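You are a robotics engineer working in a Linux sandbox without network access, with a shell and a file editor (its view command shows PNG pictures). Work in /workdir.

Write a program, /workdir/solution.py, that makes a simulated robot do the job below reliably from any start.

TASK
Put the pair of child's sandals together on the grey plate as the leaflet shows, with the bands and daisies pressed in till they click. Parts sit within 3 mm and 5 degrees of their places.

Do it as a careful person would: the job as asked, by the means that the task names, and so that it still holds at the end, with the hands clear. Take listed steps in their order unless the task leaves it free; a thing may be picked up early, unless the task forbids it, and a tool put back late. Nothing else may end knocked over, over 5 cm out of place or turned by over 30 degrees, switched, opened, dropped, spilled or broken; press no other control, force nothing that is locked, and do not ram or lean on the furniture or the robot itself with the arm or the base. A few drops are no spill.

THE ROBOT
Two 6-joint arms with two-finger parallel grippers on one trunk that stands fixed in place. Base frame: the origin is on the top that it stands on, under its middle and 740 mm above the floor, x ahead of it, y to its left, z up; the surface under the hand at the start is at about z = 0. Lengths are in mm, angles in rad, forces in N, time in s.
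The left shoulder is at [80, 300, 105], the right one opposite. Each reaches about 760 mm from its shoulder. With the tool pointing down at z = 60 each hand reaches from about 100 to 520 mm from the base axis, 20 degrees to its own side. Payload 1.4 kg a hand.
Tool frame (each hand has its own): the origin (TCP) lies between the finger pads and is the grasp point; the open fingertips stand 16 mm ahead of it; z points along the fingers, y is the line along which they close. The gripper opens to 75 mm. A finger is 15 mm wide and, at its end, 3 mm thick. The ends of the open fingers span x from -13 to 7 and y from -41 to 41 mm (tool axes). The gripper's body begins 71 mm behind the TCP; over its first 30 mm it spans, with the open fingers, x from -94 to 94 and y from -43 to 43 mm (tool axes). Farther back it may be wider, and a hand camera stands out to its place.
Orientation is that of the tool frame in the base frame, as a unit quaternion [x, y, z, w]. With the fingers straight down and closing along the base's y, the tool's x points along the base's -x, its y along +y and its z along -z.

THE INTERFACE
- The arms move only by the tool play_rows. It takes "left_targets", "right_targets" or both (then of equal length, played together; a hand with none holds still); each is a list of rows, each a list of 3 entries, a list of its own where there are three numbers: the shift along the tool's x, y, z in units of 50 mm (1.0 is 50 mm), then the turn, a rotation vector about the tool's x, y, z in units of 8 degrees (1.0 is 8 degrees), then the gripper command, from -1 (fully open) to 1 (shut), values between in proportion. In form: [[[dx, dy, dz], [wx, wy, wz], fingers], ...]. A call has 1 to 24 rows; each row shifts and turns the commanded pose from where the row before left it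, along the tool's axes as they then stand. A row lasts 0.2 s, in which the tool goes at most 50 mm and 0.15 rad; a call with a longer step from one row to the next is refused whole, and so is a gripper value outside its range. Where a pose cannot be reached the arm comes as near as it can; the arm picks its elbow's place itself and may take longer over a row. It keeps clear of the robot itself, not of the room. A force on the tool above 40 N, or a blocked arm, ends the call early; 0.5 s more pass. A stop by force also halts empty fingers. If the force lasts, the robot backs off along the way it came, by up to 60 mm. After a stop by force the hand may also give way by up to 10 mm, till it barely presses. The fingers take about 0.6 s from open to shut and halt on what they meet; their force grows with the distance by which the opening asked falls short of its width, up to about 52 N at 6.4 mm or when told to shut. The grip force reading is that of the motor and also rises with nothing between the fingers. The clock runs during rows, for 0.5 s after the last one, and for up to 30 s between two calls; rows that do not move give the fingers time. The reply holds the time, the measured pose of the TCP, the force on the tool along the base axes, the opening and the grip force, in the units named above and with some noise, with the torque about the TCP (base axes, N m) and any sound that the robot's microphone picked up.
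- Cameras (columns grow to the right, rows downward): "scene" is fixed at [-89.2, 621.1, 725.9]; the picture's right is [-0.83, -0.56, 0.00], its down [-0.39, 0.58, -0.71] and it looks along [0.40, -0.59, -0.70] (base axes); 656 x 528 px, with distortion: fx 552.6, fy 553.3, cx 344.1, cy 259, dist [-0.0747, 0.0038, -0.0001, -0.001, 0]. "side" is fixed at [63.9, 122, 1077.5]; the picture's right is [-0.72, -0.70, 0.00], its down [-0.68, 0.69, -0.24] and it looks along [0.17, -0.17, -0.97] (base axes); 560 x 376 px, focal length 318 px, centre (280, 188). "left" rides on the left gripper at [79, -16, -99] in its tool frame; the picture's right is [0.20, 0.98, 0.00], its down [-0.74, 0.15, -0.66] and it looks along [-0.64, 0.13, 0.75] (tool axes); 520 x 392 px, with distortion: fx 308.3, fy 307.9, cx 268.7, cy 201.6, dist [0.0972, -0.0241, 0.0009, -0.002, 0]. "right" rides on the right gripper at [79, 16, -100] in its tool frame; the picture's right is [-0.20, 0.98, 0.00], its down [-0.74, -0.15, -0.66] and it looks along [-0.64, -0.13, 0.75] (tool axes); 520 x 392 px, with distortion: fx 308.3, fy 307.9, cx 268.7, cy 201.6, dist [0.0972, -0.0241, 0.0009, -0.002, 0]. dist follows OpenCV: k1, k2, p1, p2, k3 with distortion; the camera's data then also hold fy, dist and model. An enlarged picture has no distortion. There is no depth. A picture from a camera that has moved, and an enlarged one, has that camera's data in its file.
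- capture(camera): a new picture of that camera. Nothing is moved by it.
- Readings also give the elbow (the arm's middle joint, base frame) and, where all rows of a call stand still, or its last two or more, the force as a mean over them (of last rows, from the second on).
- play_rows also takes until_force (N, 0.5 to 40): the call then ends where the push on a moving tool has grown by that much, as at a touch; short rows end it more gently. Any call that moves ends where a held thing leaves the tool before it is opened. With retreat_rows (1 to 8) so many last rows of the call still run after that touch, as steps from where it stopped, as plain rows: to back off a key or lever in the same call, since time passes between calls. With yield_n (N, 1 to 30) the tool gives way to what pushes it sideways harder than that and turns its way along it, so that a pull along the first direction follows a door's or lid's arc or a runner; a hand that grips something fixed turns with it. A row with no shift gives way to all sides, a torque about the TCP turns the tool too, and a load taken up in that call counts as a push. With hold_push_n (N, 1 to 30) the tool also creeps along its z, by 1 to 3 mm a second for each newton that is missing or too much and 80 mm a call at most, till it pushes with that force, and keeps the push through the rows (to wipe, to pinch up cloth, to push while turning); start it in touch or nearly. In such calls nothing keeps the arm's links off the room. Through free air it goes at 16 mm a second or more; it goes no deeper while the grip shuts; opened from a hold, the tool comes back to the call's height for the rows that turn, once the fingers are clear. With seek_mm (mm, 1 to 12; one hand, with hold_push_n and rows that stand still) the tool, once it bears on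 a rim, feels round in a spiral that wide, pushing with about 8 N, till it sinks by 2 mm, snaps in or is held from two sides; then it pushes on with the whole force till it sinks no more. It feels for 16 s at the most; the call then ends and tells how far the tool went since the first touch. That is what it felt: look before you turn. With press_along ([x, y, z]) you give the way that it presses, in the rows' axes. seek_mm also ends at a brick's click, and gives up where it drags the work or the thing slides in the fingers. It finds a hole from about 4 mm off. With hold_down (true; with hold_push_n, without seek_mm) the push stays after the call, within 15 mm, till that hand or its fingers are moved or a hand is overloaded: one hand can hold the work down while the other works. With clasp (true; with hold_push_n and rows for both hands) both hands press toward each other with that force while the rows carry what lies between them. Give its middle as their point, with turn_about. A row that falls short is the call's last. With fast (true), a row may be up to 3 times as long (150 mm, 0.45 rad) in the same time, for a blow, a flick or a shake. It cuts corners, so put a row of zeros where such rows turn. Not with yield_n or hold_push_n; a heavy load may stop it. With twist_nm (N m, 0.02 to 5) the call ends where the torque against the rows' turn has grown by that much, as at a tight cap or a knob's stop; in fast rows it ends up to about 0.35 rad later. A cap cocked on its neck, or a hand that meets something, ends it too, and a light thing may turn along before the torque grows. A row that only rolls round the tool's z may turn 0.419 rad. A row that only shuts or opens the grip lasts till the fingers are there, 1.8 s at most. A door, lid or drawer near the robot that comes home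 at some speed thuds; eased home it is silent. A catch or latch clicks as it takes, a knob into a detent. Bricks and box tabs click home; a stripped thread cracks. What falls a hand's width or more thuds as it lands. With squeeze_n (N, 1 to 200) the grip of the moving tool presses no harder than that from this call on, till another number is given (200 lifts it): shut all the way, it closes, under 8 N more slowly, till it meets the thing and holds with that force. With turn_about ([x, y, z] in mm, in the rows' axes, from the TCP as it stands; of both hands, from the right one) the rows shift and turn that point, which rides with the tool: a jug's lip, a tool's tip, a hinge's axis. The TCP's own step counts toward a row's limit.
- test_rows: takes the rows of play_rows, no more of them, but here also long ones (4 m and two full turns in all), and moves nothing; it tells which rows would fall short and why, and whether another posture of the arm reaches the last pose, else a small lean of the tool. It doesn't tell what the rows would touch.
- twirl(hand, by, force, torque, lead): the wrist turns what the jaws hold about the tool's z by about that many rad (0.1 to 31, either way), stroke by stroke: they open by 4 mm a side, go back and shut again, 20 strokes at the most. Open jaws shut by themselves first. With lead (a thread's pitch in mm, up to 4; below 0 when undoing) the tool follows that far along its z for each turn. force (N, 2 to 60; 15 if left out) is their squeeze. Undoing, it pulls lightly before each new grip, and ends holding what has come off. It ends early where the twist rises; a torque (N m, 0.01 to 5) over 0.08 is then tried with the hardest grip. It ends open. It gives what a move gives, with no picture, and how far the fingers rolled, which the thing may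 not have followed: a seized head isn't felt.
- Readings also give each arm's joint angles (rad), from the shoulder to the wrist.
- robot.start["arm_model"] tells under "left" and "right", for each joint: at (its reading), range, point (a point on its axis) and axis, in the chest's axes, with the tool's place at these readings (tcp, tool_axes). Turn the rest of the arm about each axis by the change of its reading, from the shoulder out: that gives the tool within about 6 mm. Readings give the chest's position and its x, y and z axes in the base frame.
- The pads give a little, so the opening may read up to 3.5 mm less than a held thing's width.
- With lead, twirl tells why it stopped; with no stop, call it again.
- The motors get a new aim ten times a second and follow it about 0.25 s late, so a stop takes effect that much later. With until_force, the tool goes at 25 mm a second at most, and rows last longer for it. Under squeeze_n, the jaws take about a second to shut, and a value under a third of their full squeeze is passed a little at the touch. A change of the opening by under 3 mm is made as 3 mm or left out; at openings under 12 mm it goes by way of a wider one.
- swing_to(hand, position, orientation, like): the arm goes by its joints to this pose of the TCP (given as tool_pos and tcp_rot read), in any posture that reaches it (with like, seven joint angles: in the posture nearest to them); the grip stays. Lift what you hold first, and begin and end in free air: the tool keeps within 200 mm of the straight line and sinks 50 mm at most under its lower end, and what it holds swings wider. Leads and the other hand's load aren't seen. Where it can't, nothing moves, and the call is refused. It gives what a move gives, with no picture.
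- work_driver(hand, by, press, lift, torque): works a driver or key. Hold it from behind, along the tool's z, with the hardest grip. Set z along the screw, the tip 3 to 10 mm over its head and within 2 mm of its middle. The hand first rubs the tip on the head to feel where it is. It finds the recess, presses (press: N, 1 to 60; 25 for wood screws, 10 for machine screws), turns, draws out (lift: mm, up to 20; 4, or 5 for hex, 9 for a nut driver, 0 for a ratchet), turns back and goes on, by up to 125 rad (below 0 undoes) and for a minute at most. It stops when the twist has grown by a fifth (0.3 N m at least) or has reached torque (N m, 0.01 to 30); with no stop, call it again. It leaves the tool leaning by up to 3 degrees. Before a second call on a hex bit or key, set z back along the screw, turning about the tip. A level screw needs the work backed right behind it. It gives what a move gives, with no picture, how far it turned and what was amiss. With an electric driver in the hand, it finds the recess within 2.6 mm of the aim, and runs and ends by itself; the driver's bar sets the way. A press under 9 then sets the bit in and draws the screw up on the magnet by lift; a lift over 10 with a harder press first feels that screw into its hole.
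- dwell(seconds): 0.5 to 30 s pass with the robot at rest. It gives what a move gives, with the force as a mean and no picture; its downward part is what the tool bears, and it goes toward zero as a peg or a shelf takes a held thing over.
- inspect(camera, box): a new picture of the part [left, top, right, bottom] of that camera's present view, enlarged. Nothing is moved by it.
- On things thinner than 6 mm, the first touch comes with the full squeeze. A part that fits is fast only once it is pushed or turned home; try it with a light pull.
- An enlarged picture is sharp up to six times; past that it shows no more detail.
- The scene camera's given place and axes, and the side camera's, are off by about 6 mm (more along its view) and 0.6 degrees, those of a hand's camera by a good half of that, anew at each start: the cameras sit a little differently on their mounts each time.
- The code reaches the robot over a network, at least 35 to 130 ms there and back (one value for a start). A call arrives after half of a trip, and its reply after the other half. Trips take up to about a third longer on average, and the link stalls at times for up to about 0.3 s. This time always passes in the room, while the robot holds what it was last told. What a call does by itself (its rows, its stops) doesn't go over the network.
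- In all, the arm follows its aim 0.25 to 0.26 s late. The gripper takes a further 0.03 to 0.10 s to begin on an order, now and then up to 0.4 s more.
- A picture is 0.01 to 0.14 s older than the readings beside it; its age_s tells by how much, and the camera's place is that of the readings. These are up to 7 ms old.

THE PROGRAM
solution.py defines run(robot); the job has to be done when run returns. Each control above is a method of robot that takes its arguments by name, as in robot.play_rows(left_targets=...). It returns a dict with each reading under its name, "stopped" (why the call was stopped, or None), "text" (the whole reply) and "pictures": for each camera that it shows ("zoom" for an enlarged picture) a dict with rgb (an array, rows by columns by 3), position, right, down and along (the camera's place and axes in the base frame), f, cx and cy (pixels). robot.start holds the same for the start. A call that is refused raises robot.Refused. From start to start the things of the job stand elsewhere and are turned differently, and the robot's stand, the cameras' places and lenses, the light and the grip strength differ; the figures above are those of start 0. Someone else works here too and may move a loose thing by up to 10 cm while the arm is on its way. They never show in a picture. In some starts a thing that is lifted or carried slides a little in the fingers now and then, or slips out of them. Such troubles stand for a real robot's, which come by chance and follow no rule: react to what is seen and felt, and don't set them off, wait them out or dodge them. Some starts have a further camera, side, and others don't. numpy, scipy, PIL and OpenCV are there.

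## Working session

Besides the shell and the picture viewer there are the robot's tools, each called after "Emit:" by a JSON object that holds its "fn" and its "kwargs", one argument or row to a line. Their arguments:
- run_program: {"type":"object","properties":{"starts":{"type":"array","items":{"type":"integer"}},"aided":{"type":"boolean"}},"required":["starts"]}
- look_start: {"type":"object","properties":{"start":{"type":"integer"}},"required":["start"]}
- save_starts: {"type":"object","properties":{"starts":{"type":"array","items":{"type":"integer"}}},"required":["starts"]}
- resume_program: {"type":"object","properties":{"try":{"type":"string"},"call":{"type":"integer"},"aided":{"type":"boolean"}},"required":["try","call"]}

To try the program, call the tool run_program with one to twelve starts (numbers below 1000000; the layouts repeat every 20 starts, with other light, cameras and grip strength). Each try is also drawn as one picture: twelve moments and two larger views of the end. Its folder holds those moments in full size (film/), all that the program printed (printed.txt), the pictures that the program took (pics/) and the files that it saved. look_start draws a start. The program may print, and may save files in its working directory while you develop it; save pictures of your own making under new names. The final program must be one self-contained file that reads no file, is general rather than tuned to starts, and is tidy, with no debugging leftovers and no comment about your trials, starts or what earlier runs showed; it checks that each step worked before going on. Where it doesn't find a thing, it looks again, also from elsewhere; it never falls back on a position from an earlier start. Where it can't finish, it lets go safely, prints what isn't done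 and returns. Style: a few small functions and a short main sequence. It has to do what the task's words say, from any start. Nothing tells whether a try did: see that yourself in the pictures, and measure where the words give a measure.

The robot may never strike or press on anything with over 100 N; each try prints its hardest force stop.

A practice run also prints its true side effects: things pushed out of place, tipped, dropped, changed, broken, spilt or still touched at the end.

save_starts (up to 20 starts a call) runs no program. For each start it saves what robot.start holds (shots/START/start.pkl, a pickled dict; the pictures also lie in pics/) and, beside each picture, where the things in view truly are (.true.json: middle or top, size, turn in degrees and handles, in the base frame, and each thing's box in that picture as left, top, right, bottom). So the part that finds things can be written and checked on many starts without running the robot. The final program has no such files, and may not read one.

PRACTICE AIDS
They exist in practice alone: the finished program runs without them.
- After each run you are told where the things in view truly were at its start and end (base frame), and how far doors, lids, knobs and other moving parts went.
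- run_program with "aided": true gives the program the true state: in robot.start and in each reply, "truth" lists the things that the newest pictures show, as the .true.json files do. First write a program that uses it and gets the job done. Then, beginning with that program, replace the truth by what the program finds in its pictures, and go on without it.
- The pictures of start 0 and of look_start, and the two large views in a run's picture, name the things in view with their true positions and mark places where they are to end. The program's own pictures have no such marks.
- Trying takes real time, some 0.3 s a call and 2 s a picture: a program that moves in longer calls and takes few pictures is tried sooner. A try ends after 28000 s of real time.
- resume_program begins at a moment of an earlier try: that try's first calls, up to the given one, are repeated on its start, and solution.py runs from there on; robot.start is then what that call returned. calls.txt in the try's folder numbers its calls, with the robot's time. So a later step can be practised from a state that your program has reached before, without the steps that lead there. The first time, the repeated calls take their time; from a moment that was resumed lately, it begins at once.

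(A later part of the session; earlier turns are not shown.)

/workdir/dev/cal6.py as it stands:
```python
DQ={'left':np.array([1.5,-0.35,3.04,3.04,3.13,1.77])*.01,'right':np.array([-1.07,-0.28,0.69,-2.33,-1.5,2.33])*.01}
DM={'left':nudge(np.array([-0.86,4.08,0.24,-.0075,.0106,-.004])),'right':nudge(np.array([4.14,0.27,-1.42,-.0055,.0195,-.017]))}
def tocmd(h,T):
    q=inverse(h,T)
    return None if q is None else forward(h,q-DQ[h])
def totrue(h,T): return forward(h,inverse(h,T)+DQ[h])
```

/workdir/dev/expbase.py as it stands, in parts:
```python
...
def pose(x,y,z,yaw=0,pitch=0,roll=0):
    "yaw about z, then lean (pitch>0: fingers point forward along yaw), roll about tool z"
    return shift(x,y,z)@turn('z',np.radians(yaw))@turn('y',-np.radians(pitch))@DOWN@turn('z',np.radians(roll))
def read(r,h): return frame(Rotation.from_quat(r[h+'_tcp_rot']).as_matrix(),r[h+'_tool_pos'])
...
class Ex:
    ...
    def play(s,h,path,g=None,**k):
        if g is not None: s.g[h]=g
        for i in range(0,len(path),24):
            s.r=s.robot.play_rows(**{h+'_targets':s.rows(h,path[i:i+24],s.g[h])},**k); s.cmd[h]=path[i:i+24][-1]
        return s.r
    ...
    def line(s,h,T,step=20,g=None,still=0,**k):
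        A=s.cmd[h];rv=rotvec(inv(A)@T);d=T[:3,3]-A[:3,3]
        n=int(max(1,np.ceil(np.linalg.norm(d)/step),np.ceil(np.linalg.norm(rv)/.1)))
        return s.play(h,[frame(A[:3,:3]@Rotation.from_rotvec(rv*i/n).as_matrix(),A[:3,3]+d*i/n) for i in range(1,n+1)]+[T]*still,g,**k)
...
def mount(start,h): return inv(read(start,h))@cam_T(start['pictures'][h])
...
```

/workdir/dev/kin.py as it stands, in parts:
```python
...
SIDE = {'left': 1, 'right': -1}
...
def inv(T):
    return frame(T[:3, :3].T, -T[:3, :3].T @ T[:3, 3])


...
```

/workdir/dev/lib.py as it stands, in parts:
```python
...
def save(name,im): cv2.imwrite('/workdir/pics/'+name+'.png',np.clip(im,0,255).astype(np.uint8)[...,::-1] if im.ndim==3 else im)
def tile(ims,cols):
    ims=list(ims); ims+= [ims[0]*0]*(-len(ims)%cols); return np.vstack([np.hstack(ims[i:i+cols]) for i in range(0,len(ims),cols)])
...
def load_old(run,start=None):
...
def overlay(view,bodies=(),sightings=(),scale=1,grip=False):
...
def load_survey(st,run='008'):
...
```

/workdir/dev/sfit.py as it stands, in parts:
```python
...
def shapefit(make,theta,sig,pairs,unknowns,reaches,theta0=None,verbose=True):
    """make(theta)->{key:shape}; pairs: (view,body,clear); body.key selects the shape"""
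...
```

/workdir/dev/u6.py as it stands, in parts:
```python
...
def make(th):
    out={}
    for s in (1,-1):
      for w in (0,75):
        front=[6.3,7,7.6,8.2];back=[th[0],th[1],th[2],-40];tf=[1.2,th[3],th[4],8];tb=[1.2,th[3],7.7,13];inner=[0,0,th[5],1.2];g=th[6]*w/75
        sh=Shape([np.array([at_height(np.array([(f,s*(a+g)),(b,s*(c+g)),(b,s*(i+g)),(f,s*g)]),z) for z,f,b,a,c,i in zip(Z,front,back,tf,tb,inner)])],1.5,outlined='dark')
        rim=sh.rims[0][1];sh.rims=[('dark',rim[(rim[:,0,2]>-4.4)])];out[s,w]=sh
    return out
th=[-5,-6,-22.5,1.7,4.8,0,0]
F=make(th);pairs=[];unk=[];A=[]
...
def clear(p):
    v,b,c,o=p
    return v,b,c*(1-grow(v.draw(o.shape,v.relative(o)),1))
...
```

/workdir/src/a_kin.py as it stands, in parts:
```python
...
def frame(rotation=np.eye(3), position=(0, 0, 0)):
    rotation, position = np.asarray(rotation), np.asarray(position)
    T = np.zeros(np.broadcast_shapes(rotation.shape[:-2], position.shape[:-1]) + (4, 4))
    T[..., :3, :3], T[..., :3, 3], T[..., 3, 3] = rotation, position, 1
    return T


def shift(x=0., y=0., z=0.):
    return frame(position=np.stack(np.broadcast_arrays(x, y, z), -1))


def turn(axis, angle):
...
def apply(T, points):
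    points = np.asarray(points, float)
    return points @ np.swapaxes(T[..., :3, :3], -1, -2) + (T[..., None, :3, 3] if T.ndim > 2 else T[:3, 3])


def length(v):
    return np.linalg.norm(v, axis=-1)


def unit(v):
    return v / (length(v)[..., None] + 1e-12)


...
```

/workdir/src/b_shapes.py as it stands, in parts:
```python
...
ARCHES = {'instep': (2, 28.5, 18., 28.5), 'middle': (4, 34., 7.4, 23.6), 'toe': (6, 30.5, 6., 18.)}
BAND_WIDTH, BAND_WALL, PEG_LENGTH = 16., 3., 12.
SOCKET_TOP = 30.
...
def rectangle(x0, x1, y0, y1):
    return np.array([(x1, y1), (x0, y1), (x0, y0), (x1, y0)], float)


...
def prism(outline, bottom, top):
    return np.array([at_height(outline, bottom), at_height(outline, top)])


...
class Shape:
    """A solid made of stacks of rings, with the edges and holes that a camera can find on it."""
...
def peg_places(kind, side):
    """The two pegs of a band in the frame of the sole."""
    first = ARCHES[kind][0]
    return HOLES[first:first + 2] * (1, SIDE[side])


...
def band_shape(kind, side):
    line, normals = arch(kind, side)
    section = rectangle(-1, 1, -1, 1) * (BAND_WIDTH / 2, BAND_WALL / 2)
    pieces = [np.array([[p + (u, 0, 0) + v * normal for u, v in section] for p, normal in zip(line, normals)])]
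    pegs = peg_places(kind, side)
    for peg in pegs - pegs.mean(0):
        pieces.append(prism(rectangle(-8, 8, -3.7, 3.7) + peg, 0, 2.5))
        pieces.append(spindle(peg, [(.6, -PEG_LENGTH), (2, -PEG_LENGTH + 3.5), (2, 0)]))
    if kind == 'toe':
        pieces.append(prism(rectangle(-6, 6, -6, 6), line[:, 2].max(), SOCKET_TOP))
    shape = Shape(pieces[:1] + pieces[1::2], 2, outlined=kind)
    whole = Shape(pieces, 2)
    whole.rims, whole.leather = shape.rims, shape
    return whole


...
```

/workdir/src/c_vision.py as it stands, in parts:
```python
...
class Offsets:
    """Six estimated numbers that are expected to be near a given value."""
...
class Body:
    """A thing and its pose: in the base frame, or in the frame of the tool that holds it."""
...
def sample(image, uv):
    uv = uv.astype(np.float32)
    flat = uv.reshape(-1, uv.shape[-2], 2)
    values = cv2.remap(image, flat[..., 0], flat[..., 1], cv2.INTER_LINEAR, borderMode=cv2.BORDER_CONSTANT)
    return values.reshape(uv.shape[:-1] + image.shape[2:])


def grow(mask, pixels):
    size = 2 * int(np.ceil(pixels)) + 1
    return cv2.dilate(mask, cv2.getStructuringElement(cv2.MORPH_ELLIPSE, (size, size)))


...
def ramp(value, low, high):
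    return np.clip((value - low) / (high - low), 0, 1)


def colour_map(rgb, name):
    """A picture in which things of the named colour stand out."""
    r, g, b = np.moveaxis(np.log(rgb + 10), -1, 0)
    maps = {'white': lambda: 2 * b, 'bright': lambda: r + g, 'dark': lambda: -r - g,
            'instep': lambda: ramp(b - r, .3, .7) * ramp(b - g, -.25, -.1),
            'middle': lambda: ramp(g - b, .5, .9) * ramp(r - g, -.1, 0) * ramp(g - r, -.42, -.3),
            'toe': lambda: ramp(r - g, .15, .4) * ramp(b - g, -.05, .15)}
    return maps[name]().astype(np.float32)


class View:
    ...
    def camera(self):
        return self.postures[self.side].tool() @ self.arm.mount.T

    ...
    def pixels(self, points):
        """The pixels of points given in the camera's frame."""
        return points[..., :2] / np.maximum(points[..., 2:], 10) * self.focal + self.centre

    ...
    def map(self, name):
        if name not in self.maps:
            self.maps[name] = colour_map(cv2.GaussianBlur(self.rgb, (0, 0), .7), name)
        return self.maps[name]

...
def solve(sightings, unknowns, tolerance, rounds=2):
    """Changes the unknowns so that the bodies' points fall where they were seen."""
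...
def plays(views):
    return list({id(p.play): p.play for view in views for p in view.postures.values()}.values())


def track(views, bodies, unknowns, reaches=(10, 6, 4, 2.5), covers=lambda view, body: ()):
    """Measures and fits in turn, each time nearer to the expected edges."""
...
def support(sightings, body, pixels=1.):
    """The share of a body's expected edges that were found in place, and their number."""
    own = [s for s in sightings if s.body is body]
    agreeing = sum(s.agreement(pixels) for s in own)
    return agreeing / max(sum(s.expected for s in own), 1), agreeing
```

```bash
cd /workdir/dev; sed -i 's/inner=\[0,0,th\[5\],1.2\];g=th\[6\]\*w\/75/inner=[0,0,0,1.2];g=.5*w\/75/' u6.py; python u6.py | tail -4; cat > u7.py <<'E'
from lib import *
ims=[]
for st,idx in ((8,(1,5,17)),(19,(1,5,17)),(0,(13,5,17)),(11,(3,5,17))):
    arms,views,start,truth=load_survey(st)
    for i in idx:
        v=views[i];ims.append(v.rgb[::-1,::-1])
save('m',tile(ims,3))
E
python u7.py
```

```text
3 n 1848 / 1950 med 0.42 [ -4.66  -6.34 -23.05   1.81   5.03   0.     0.  ]
[-0.04 -1.06 -0.16  0.1   0.12 -0.  ] [1.03 0.76 1.19 0.11 0.43 0.11]
[ 0.28 -0.06 -0.77  0.25  0.14 -0.01] [2.36 1.66 3.68 0.28 0.53 0.17]
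[ 0.9  -0.   -0.08  0.24 -0.32  0.05] [-0.33 -0.13 -1.47  0.26  0.6  -0.07]
```

View /workdir/pics/m.png

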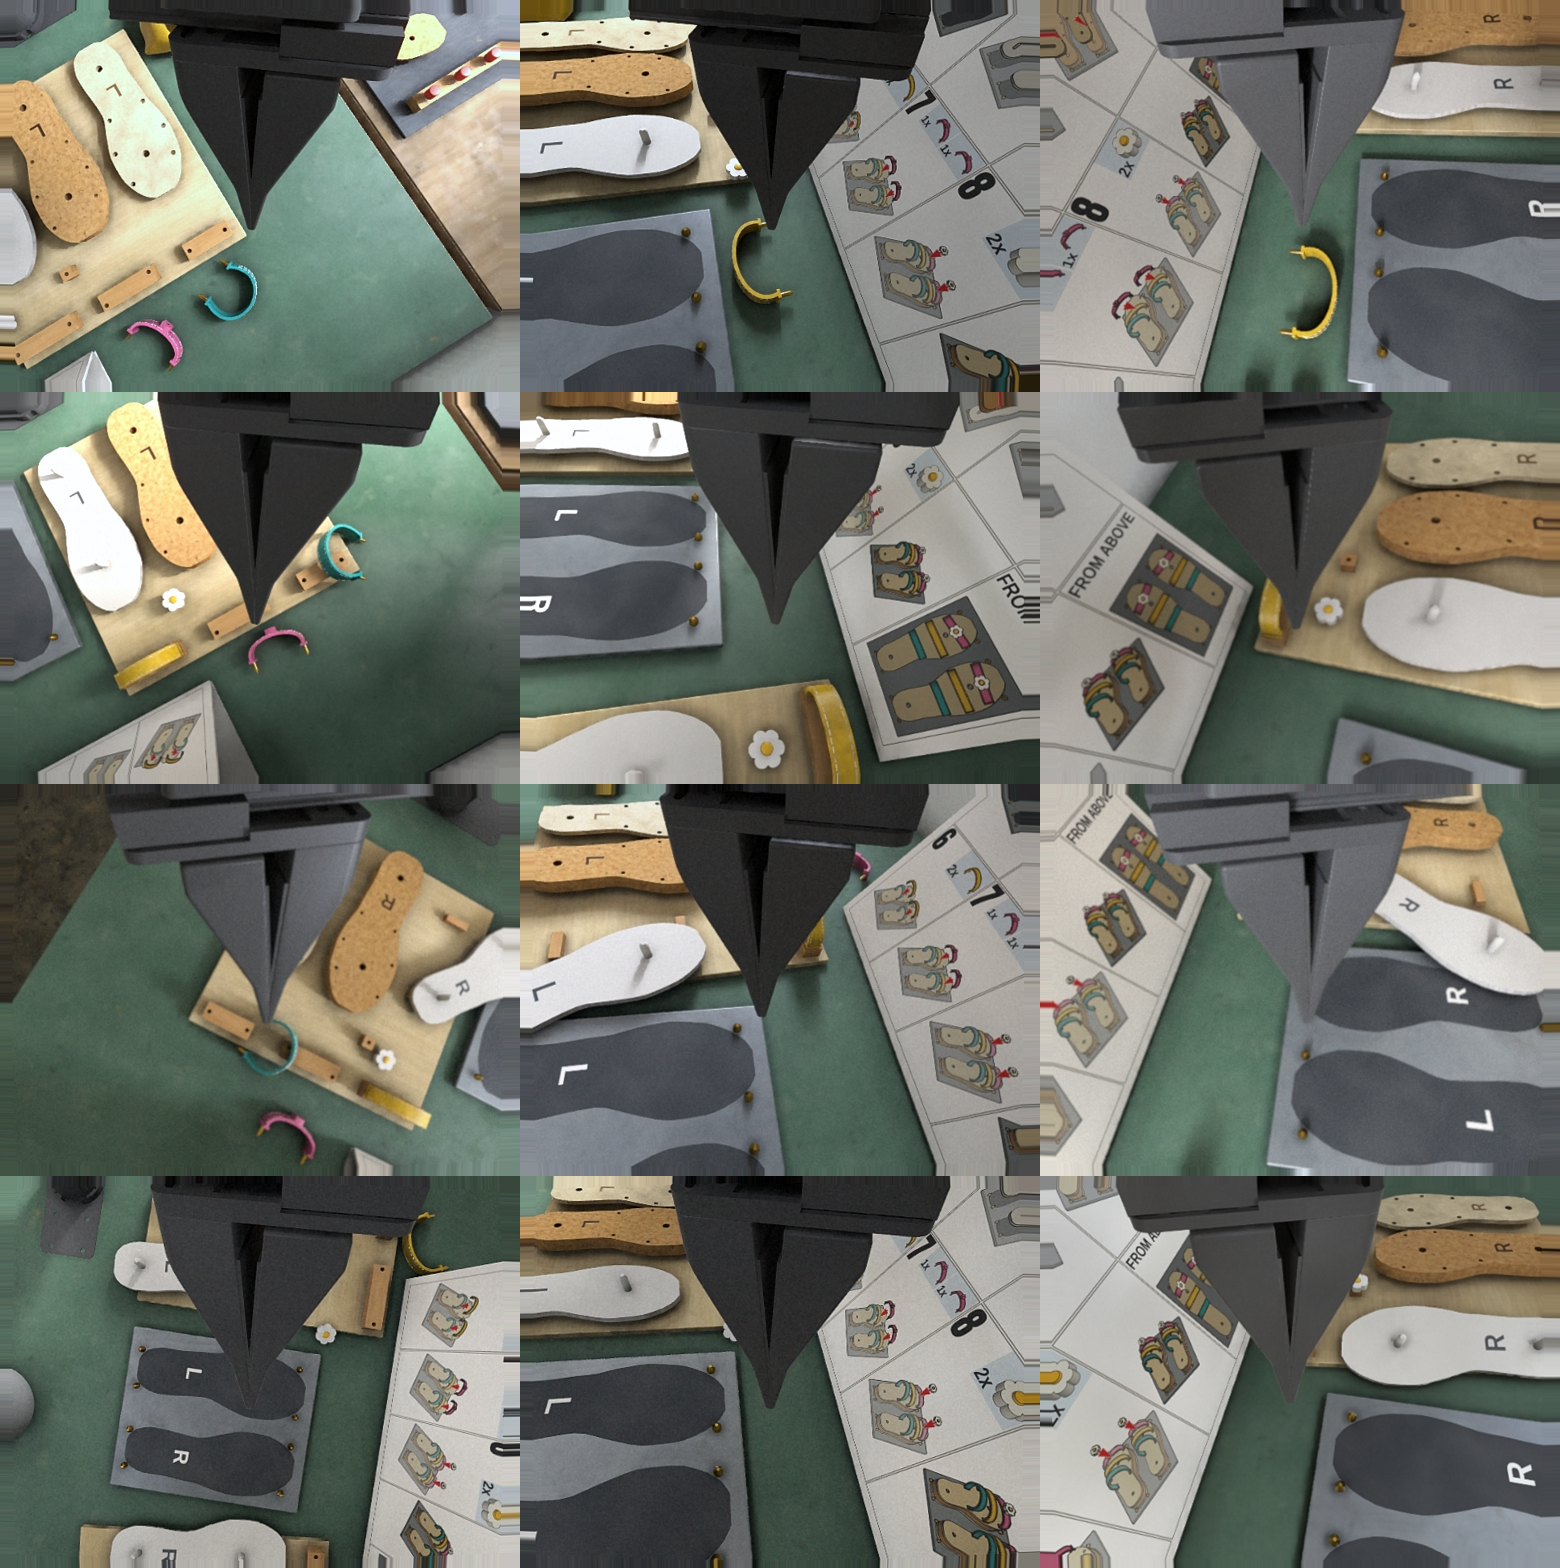

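```bash
cd /workdir/dev; sed -i 's/rim\[(rim\[:,0,2\]>-4.4)\]/rim[(rim[:,0,2]>-4.4)\&(rim[:,0,0]>5)]/; s/g=.5\*w\/75/g=th[6]*w\/75/; s/\[sg\]\*7/[sg]*6+[sg*.03]/; s/th=\[-5,-6,-22.5,1.7,4.8,0,0\]/th=[-5,-6,-22.5,1.7,4.8,0,0.5]/' u6.py; python u6.py | tail -4; cat > u7.py <<'E'
from lib import *
ims=[]
for st in (0,3,8,11,13,15,18,19):
    arms,views,start,truth=load_survey(st)
    H=np.zeros((400,400))
    for v in views:
        if v.tag!='survey': continue
        L=np.log(cv2.GaussianBlur(v.rgb,(0,0),.7)+10);m=np.zeros(L.shape[:2],bool)
        for t in truth:
            if 'band' in t['name'] or 'daisy' in t['name']:
                X=apply(inv(v.camera()),t['centre'])
                if X[2]>60:
                    u=v.pixels(X);yy,xx=np.indices(m.shape);m|=np.hypot(xx-u[0],yy-u[1])<45*308/X[2]
        m&=v.clear(margin=5)>0
        H+=np.histogram2d((L[...,1]-L[...,2])[m],(L[...,0]-L[...,1])[m],400,[[-.8,2.2],[-1.5,1.5]])[0]
    im=cv2.applyColorMap((np.log1p(H)*32).clip(0,255).astype(np.uint8),cv2.COLORMAP_TURBO)[::-1,:,::-1].copy()
    for k in np.arange(-1.5,2.3,.5):
        x=int((k+1.5)/3*400);y=int(400-(k+.8)/3*400)
        cv2.line(im,(x,0),(x,400),(200,200,200) if k==0 else (90,90,90));cv2.line(im,(0,y),(400,y),(200,200,200) if k==0 else (90,90,90))
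    cv2.putText(im,str(st),(5,20),0,.7,(255,255,255),2);ims.append(im)
save('m',tile(ims,4))
E
python u7.py
```

```text
3 n 1033 / 1086 med 0.23 [ -5.    -6.   -22.5    1.75   4.95   0.     0.52]
[ 0.2  -1.25  0.7   0.02  0.04 -0.03] [0.69 1.03 1.52 0.06 0.17 0.15]
[ 0.52 -0.25  0.09  0.17  0.06 -0.04] [2.31 1.79 3.26 0.28 0.3  0.17]
[ 0.72  0.13  0.42  0.17 -0.15  0.06] [ 0.32 -0.62 -0.25  0.16  0.27 -0.14]
```

View /workdir/pics/m.png

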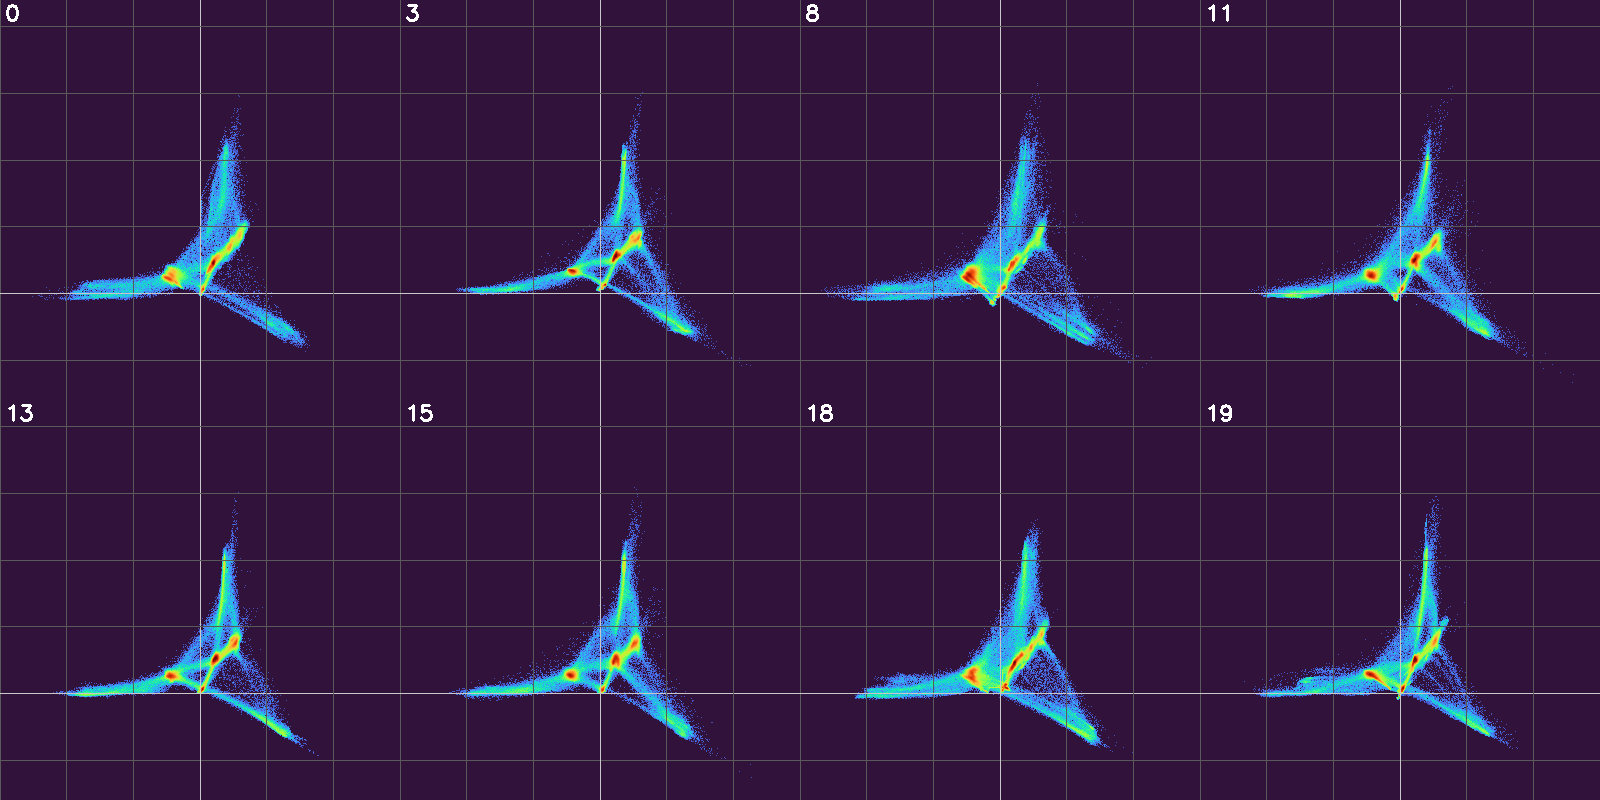

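```bash
cd /workdir; python - <<'E'
p='src/c_vision.py';s=open(p).read()
a=s.index("    maps = {'white'");b=s.index("    return maps[name]")
s=s[:a]+'''    maps = {'white': lambda: 2 * b, 'bright': lambda: r + g, 'dark': lambda: -r - g,
            'teal': lambda: ramp(b - r, .2, .7),
            'yellow': lambda: ramp(g - b - 1.5 * abs(r - g - .12), .3, .8),
            'pink': lambda: ramp(r - g + 1.2 * (b - g), .15, .7)}
'''+s[b:]
open(p,'w').write(s)
p='src/d_find.py';s=open(p).read()
s+='''

def meeting_point(eyes, rays, near):
    across = np.eye(3) - rays[:, :, None] * rays[:, None]
    return np.linalg.solve(across.sum(0) + .01 * np.eye(3), np.einsum('nij,nj->i', across, eyes) + .01 * near)


def some(points, n):
    return points[np.linspace(0, len(points) - 1, n).astype(int)]


class Patch:
    """The pixels of one colour around a place, in one picture."""

    def __init__(self, view, colour, place, radius, clear):
        self.view, self.clear, self.camera = view, clear, view.camera()
        centre = apply(inv(self.camera), place)
        self.scale = centre[2] / view.focal[0]
        mask = ((view.map(colour) > .4) & (clear > 0)).view(np.uint8)
        count, labels, stats, middles = cv2.connectedComponentsWithStats(grow(mask, 1.5 / self.scale))
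        near = np.flatnonzero(length(middles - view.pixels(centre)) * self.scale < radius)
        near = near[(near > 0) & (stats[near, 4] >= .1 * stats[near[near > 0], 4].max(initial=0))]
        self.uv = np.argwhere(np.isin(labels, near) & (mask > 0))[:, ::-1].astype(float)

    def pull(self, points, centres, n):
        """For many poses: how badly the points and the pixels match, and the equations that improve it."""
        local = apply(inv(self.camera), points)
        uv, seen = self.view.pixels(local), some(self.uv, n)
        visible = sample(self.clear, uv) > 0
        squares = (uv ** 2).sum(-1)[..., None] - 2 * uv @ seen.T + (seen ** 2).sum(-1)
        partner = squares.argmin(1)[..., None]
        misses = np.concatenate([uv - seen[squares.argmin(2)], np.take_along_axis(uv, partner, 1) - seen], 1) * self.scale
        local = np.concatenate([local, np.take_along_axis(local, partner, 1)], 1)
        shares = np.c_[visible / points.shape[1], np.full(partner.shape[:2], 1 / n)]
        near = 1 / (1 + (misses ** 2).sum(-1) / 16)
        slope = np.concatenate([np.broadcast_to(np.eye(2), local.shape[:2] + (2, 2)), -(local[..., :2] / local[..., 2:])[..., None]], -1)
        slope = slope @ self.camera[:3, :3].T
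        J = np.concatenate([slope, np.cross((apply(self.camera, local) - centres[:, None])[:, :, None], slope)], -1)
        J, weights = J.reshape(len(J), -1, 6), np.repeat(shares * near, 2, 1)[..., None]
        weighted = np.swapaxes(J * weights, 1, 2)
        return (shares * (1 - near)).sum(1), weighted @ J, weighted @ misses.reshape(len(J), -1, 1)


def likely_poses(patches, cloud, near, keep=4):
    """Tries a body every way round against its colour's patches, and returns the poses that match best."""
    rays = np.array([patch.view.rays(patch.uv.mean(0)) for patch in patches])
    centre = meeting_point(np.array([patch.camera[:3, 3] for patch in patches]), rays, near)
    mean = cloud.mean(0)
    rotations = Rotation.random(700, random_state=0)
    centres = np.tile(centre, (len(rotations), 1))
    for left, n in zip((250, 120, 60, 40, 30, 30, 30, 30, 30, 30), (30, 40, 60, 80, 120, 120, 160, 160, 200, 200)):
        points = apply(frame(rotations.as_matrix(), centres), some(cloud, n) - mean)
        cost, H, g = [sum(parts) for parts in zip(*[patch.pull(points, centres, n) for patch in patches])]
        best = np.argsort(cost)[:left]
        change = -1.8 * np.linalg.solve(H + np.diag([.02] * 3 + [2.] * 3), g)[best, :, 0]
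        rotations, centres = Rotation.from_rotvec(change[:, 3:]) * rotations[best], centres[best] + change[:, :3]
    poses = []
    for T in frame(rotations.as_matrix(), centres) @ shift(*-mean):
        if all(cKDTree(apply(other, cloud)).query(apply(T, some(cloud, 60)))[0].max() > 2.5 for other in poses):
            poses.append(T)
    return poses[:keep]
'''
open(p,'w').write(s)
p='src/b_shapes.py';s=open(p).read()
s=s.replace("outlined=kind)","outlined=COLOURS[kind])").replace("BAND_WIDTH, BAND_WALL, PEG","COLOURS = {'instep': 'teal', 'middle': 'yellow', 'toe': 'pink'}\nBAND_WIDTH, BAND_WALL, PEG")
open(p,'w').write(s)
E
cd dev; cat > u8.py <<'E'
from lib import *
exec(open('cal6.py').read().split('def tocmd')[0])
def load7():
    arms,views,st=load_old('007_start6',6)
    for h in SIDE:
        a=arms[h];a.offsets=Offsets(.02,DQ[h]);a.sag.value*=0;a.stand.T=a.foot;a.mount.T=a.given_mount@DM[h]
        c=np.array([np.median(v.rgb[250:330,240:300].reshape(-1,3),0) for v in views if v.side==h and v.tag.endswith('full')]);lc=np.log(c[:,[0,2]]/c[:,1:2])
        for v in views:
            if v.side==h: v.rgb*=np.float32(np.exp(-np.r_[np.median(lc,0)[0],0,np.median(lc,0)[1]]))
    return arms,views
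ITEMS=(('middle','left','middle',(574,303,8)),('toe','left','ltoe',(486,300,31)),('instep','right','instep',(468,-355,16)),('toe','right','rtoe',(503,-297,31)),('middle','right','middle',(503,-187,31)))
if __name__=='__main__':
    arms,views=load7();ims=[];out=[]
    for kind,h,tag,P in ITEMS:
        vs=[v for v in views if v.side==h and v.tag==tag];sh=band_shape(kind,h);t=time.time()
        pa=[Patch(v,COLOURS[kind],np.array(P,float),45,v.clear()) for v in vs[:3]]
        poses=likely_poses(pa,sh.leather.cloud,np.array(P,float));t=time.time()-t
        res=[]
        for T in poses:
            for v in vs: v.postures[h].play.value*=0
            b=Body(kind,h,sh,T);S=track(vs,[b],[b.pose]+plays(vs),(16,12,8,6,4,3));res.append((support(S,b,2)[0],b))
        print(kind,h,round(t,2),[round(r[0],2) for r in res])
        b=max(res,key=lambda r:r[0])[1];S=track(vs,[b],[b.pose]+plays(vs),(12,8,6,4,3));out.append(b.pose.T)
        ims+=[overlay(v,[b],S) for v in vs[:4]]
    pickle.dump(out,open('band7.pkl','wb'));save('m',tile(ims,4))
E
python u8.py
```

```text
middle left 0.51 [np.float64(0.66), np.float64(0.82), np.float64(0.56), np.float64(0.57)]
toe left 0.37 [np.float64(0.13), np.float64(0.12), np.float64(0.16), np.float64(0.09)]
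instep right 0.36 [np.float64(0.65), np.float64(0.66), np.float64(0.65), np.float64(0.64)]
toe right 0.32 [np.float64(0.44), np.float64(0.63), np.float64(0.36), np.float64(0.58)]
middle right 0.38 [np.float64(0.58), np.float64(0.8), np.float64(0.84), np.float64(0.53)]
```

View /workdir/pics/m.png

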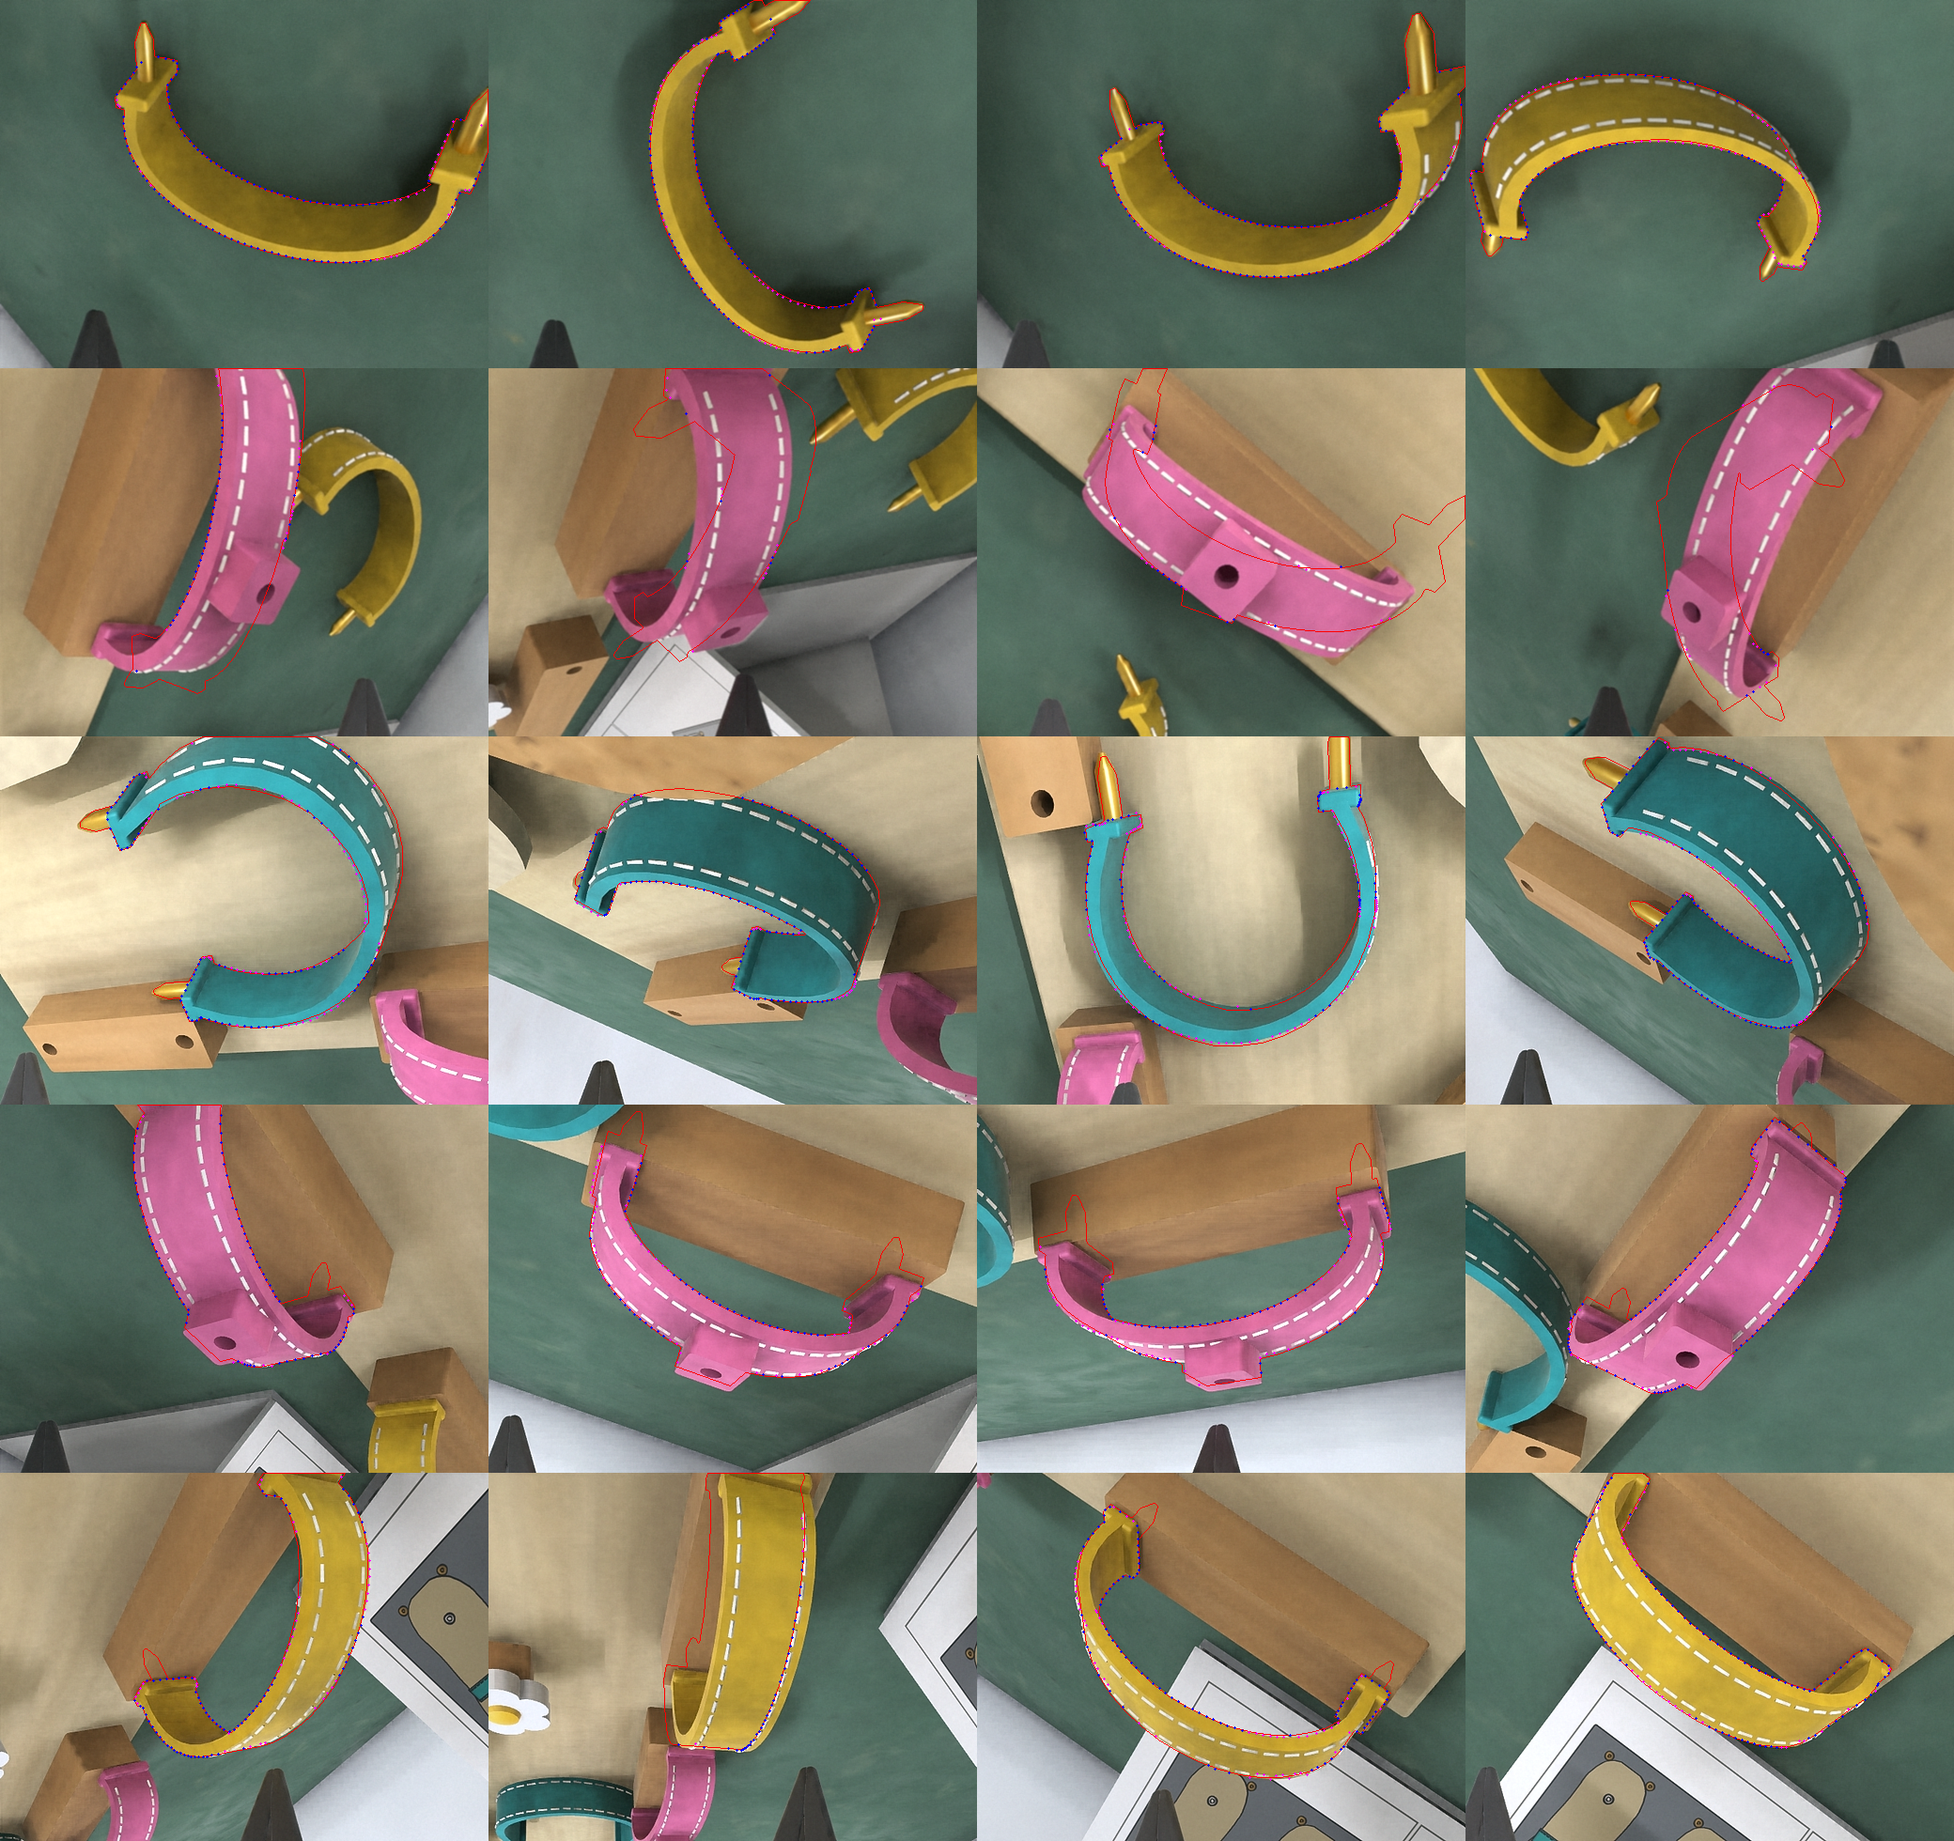

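```bash
cd /workdir; python - <<'E'
p='src/c_vision.py';s=open(p).read()
s=s.replace('''            self.maps[name] = colour_map(cv2.GaussianBlur(self.rgb, (0, 0), .7), name)
''','''            level = colour_map(cv2.GaussianBlur(self.rgb, (0, 0), .7), name)
            if name in COLOURS.values():
                level = cv2.morphologyEx(level, cv2.MORPH_CLOSE, disc(self.focal[0] / 220))
            self.maps[name] = level
''').replace('''def grow(mask, pixels):
    size = 2 * int(np.ceil(pixels)) + 1
    return cv2.dilate(mask, cv2.getStructuringElement(cv2.MORPH_ELLIPSE, (size, size)))
''','''def disc(radius):
    return cv2.getStructuringElement(cv2.MORPH_ELLIPSE, (2 * int(np.ceil(radius)) + 1,) * 2)


def grow(mask, pixels):
    return cv2.dilate(mask, disc(pixels))
''')
open(p,'w').write(s)
E
cd dev; cat > u9.py <<'E'
from u8 import *
from sfit import *
arms,views=load7();Ts=pickle.load(open('band7.pkl','rb'))
def mk(kind,side,th):
    across,middle,rise,wall,hw,fy,fz,fo,sk,ska,bx,by,bw,bl,bt,pw=th
    pegs=peg_places(kind,side);pegs=pegs-pegs.mean(0);peg=pegs[0]
    a0=np.arccos((2-middle)/rise);ang=np.linspace(-1,1,25)*a0
    ang2=np.arctan2(np.sign(np.sin(ang))*abs(np.sin(ang))**1,np.cos(ang))
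    y,z=across*np.sin(ang),middle+rise*np.cos(ang);r=1+pw*.01*np.sin(2*ang)**2;y=y*r;z=middle+(z-middle)*r
    n=unit(np.c_[0*y,np.sin(ang)/across,np.cos(ang)/rise])
    x=(sk*y/abs(peg[1])+ska*ang/a0)*np.sign(peg[0]*peg[1]) if kind=='toe' else 0*y
    line=np.c_[x,y,z];sec=rectangle(-1,1,-1,1)*(hw,wall/2)
    pieces=[np.array([[p+(u,0,0)+v*m for u,v in sec] for p,m in zip(line,n)])]
    for p in pegs: pieces.append(prism(rectangle(-hw,hw,-fy,fy)+p+(0,fo*np.sign(p[1])),0,fz))
    if kind=='toe': pieces.append(prism(rectangle(-bl,bl,-bw,bw)+(bx,by*SIDE[side]),middle+rise,bt))
    return Shape(pieces,2,outlined=COLOURS[kind])
TH={'instep':[28.5,18,28.5,3,8,3.7,2.5,0,0,0,0,0,0,0,0,0],'middle':[34,7.4,23.6,3,8,3.7,2.5,0,0,0,0,0,0,0,0,0],'toe':[30.5,6,18,3,8,3.7,2.5,0,3.8,0,0,0,6,6,30,0]}
ims=[]
for kind in TH:
    pairs=[];unk=[]
    for (k,h,tag,P),T in zip(ITEMS,Ts):
        if k!=kind: continue
        vs=[v for v in views if v.side==h and v.tag==tag]
        for v in vs: v.postures[h].play=Offsets(.012)
        if tag=='ltoe': T=shift(486,300,22)
        if tag=='rtoe': T=shift(*T[:3,3])
        b=Body(k,h,mk(k,h,TH[k]),T);b.key=h;pairs+=[(v,b,v.clear()) for v in vs];unk+=[b.pose]+plays(vs)
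        if tag=='ltoe':
            pa=[Patch(v,'pink',np.array(P,float),45,v.clear()) for v in views if v.tag=='ltoe_full']
            c=[T@turn('z',np.pi*(T[0,0]<0)) for T in likely_poses(pa,b.shape.cloud,np.array(P,float))];print([six(T) for T in c]);b.pose.T=b.pose.expected=c[0]
        track(vs,[b],[b.pose]+plays(vs),(30,24,16,12,8,6))
    make=lambda th:{h:mk(kind,h,th) for h in SIDE}
    th,S=shapefit(make,TH[kind],[1]*10+[3]*6,pairs,unk,(14,12,10,8,6,4,3,3,3),verbose=False)
    print(kind,th,np.median(abs(np.concatenate([s.misses() for s in S]))),[six(b.pose.T) for b in {id(p[1]):p[1] for p in pairs}.values()])
    if kind=='toe': ims+=[overlay(v,[b],S) for v,b,c in pairs[:12]]
save('m',tile(ims,4))
E
python u9.py
```

```text
instep [29.16 19.49 26.76  3.09  8.1   3.66  2.45  0.55  0.    0.    0.    0.    0.    0.    0.    1.11] 0.4635784481252029 [array([ 466.38, -375.97,   13.63,   -1.18,    1.23,    1.17])]
middle [34.47  8.04 22.87  3.17  8.07  3.73  2.4   0.38  0.    0.    0.    0.    0.    0.    0.    0.99] 0.2493434771152127 [array([561.71, 293.31,   7.37,  -0.86,   1.4 ,   0.85]), array([ 502.29, -188.83,   20.43,    0.  ,   -0.  ,   -0.01])]
[array([482.64, 300.8 ,  15.73,  -0.14,  -0.09,  -0.03]), array([481.72, 300.29,  16.16,  -0.01,  -0.04,   0.05]), array([482.68, 299.78,  15.86,  -0.03,  -0.08,  -0.02]), array([481.1 , 300.89,  15.75,  -0.17,  -0.01,   0.02])]
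toe [30.44  4.83 16.93  3.21  8.13  3.83  2.18  0.55  3.66  0.15  0.03 -0.07  5.97  5.99 29.6   1.19] 0.193753464452332 [array([482.14, 300.03,  23.99,  -0.  ,  -0.01,   0.03]), array([ 503.26, -297.96,   20.63,    0.  ,   -0.  ,   -0.02])]
```

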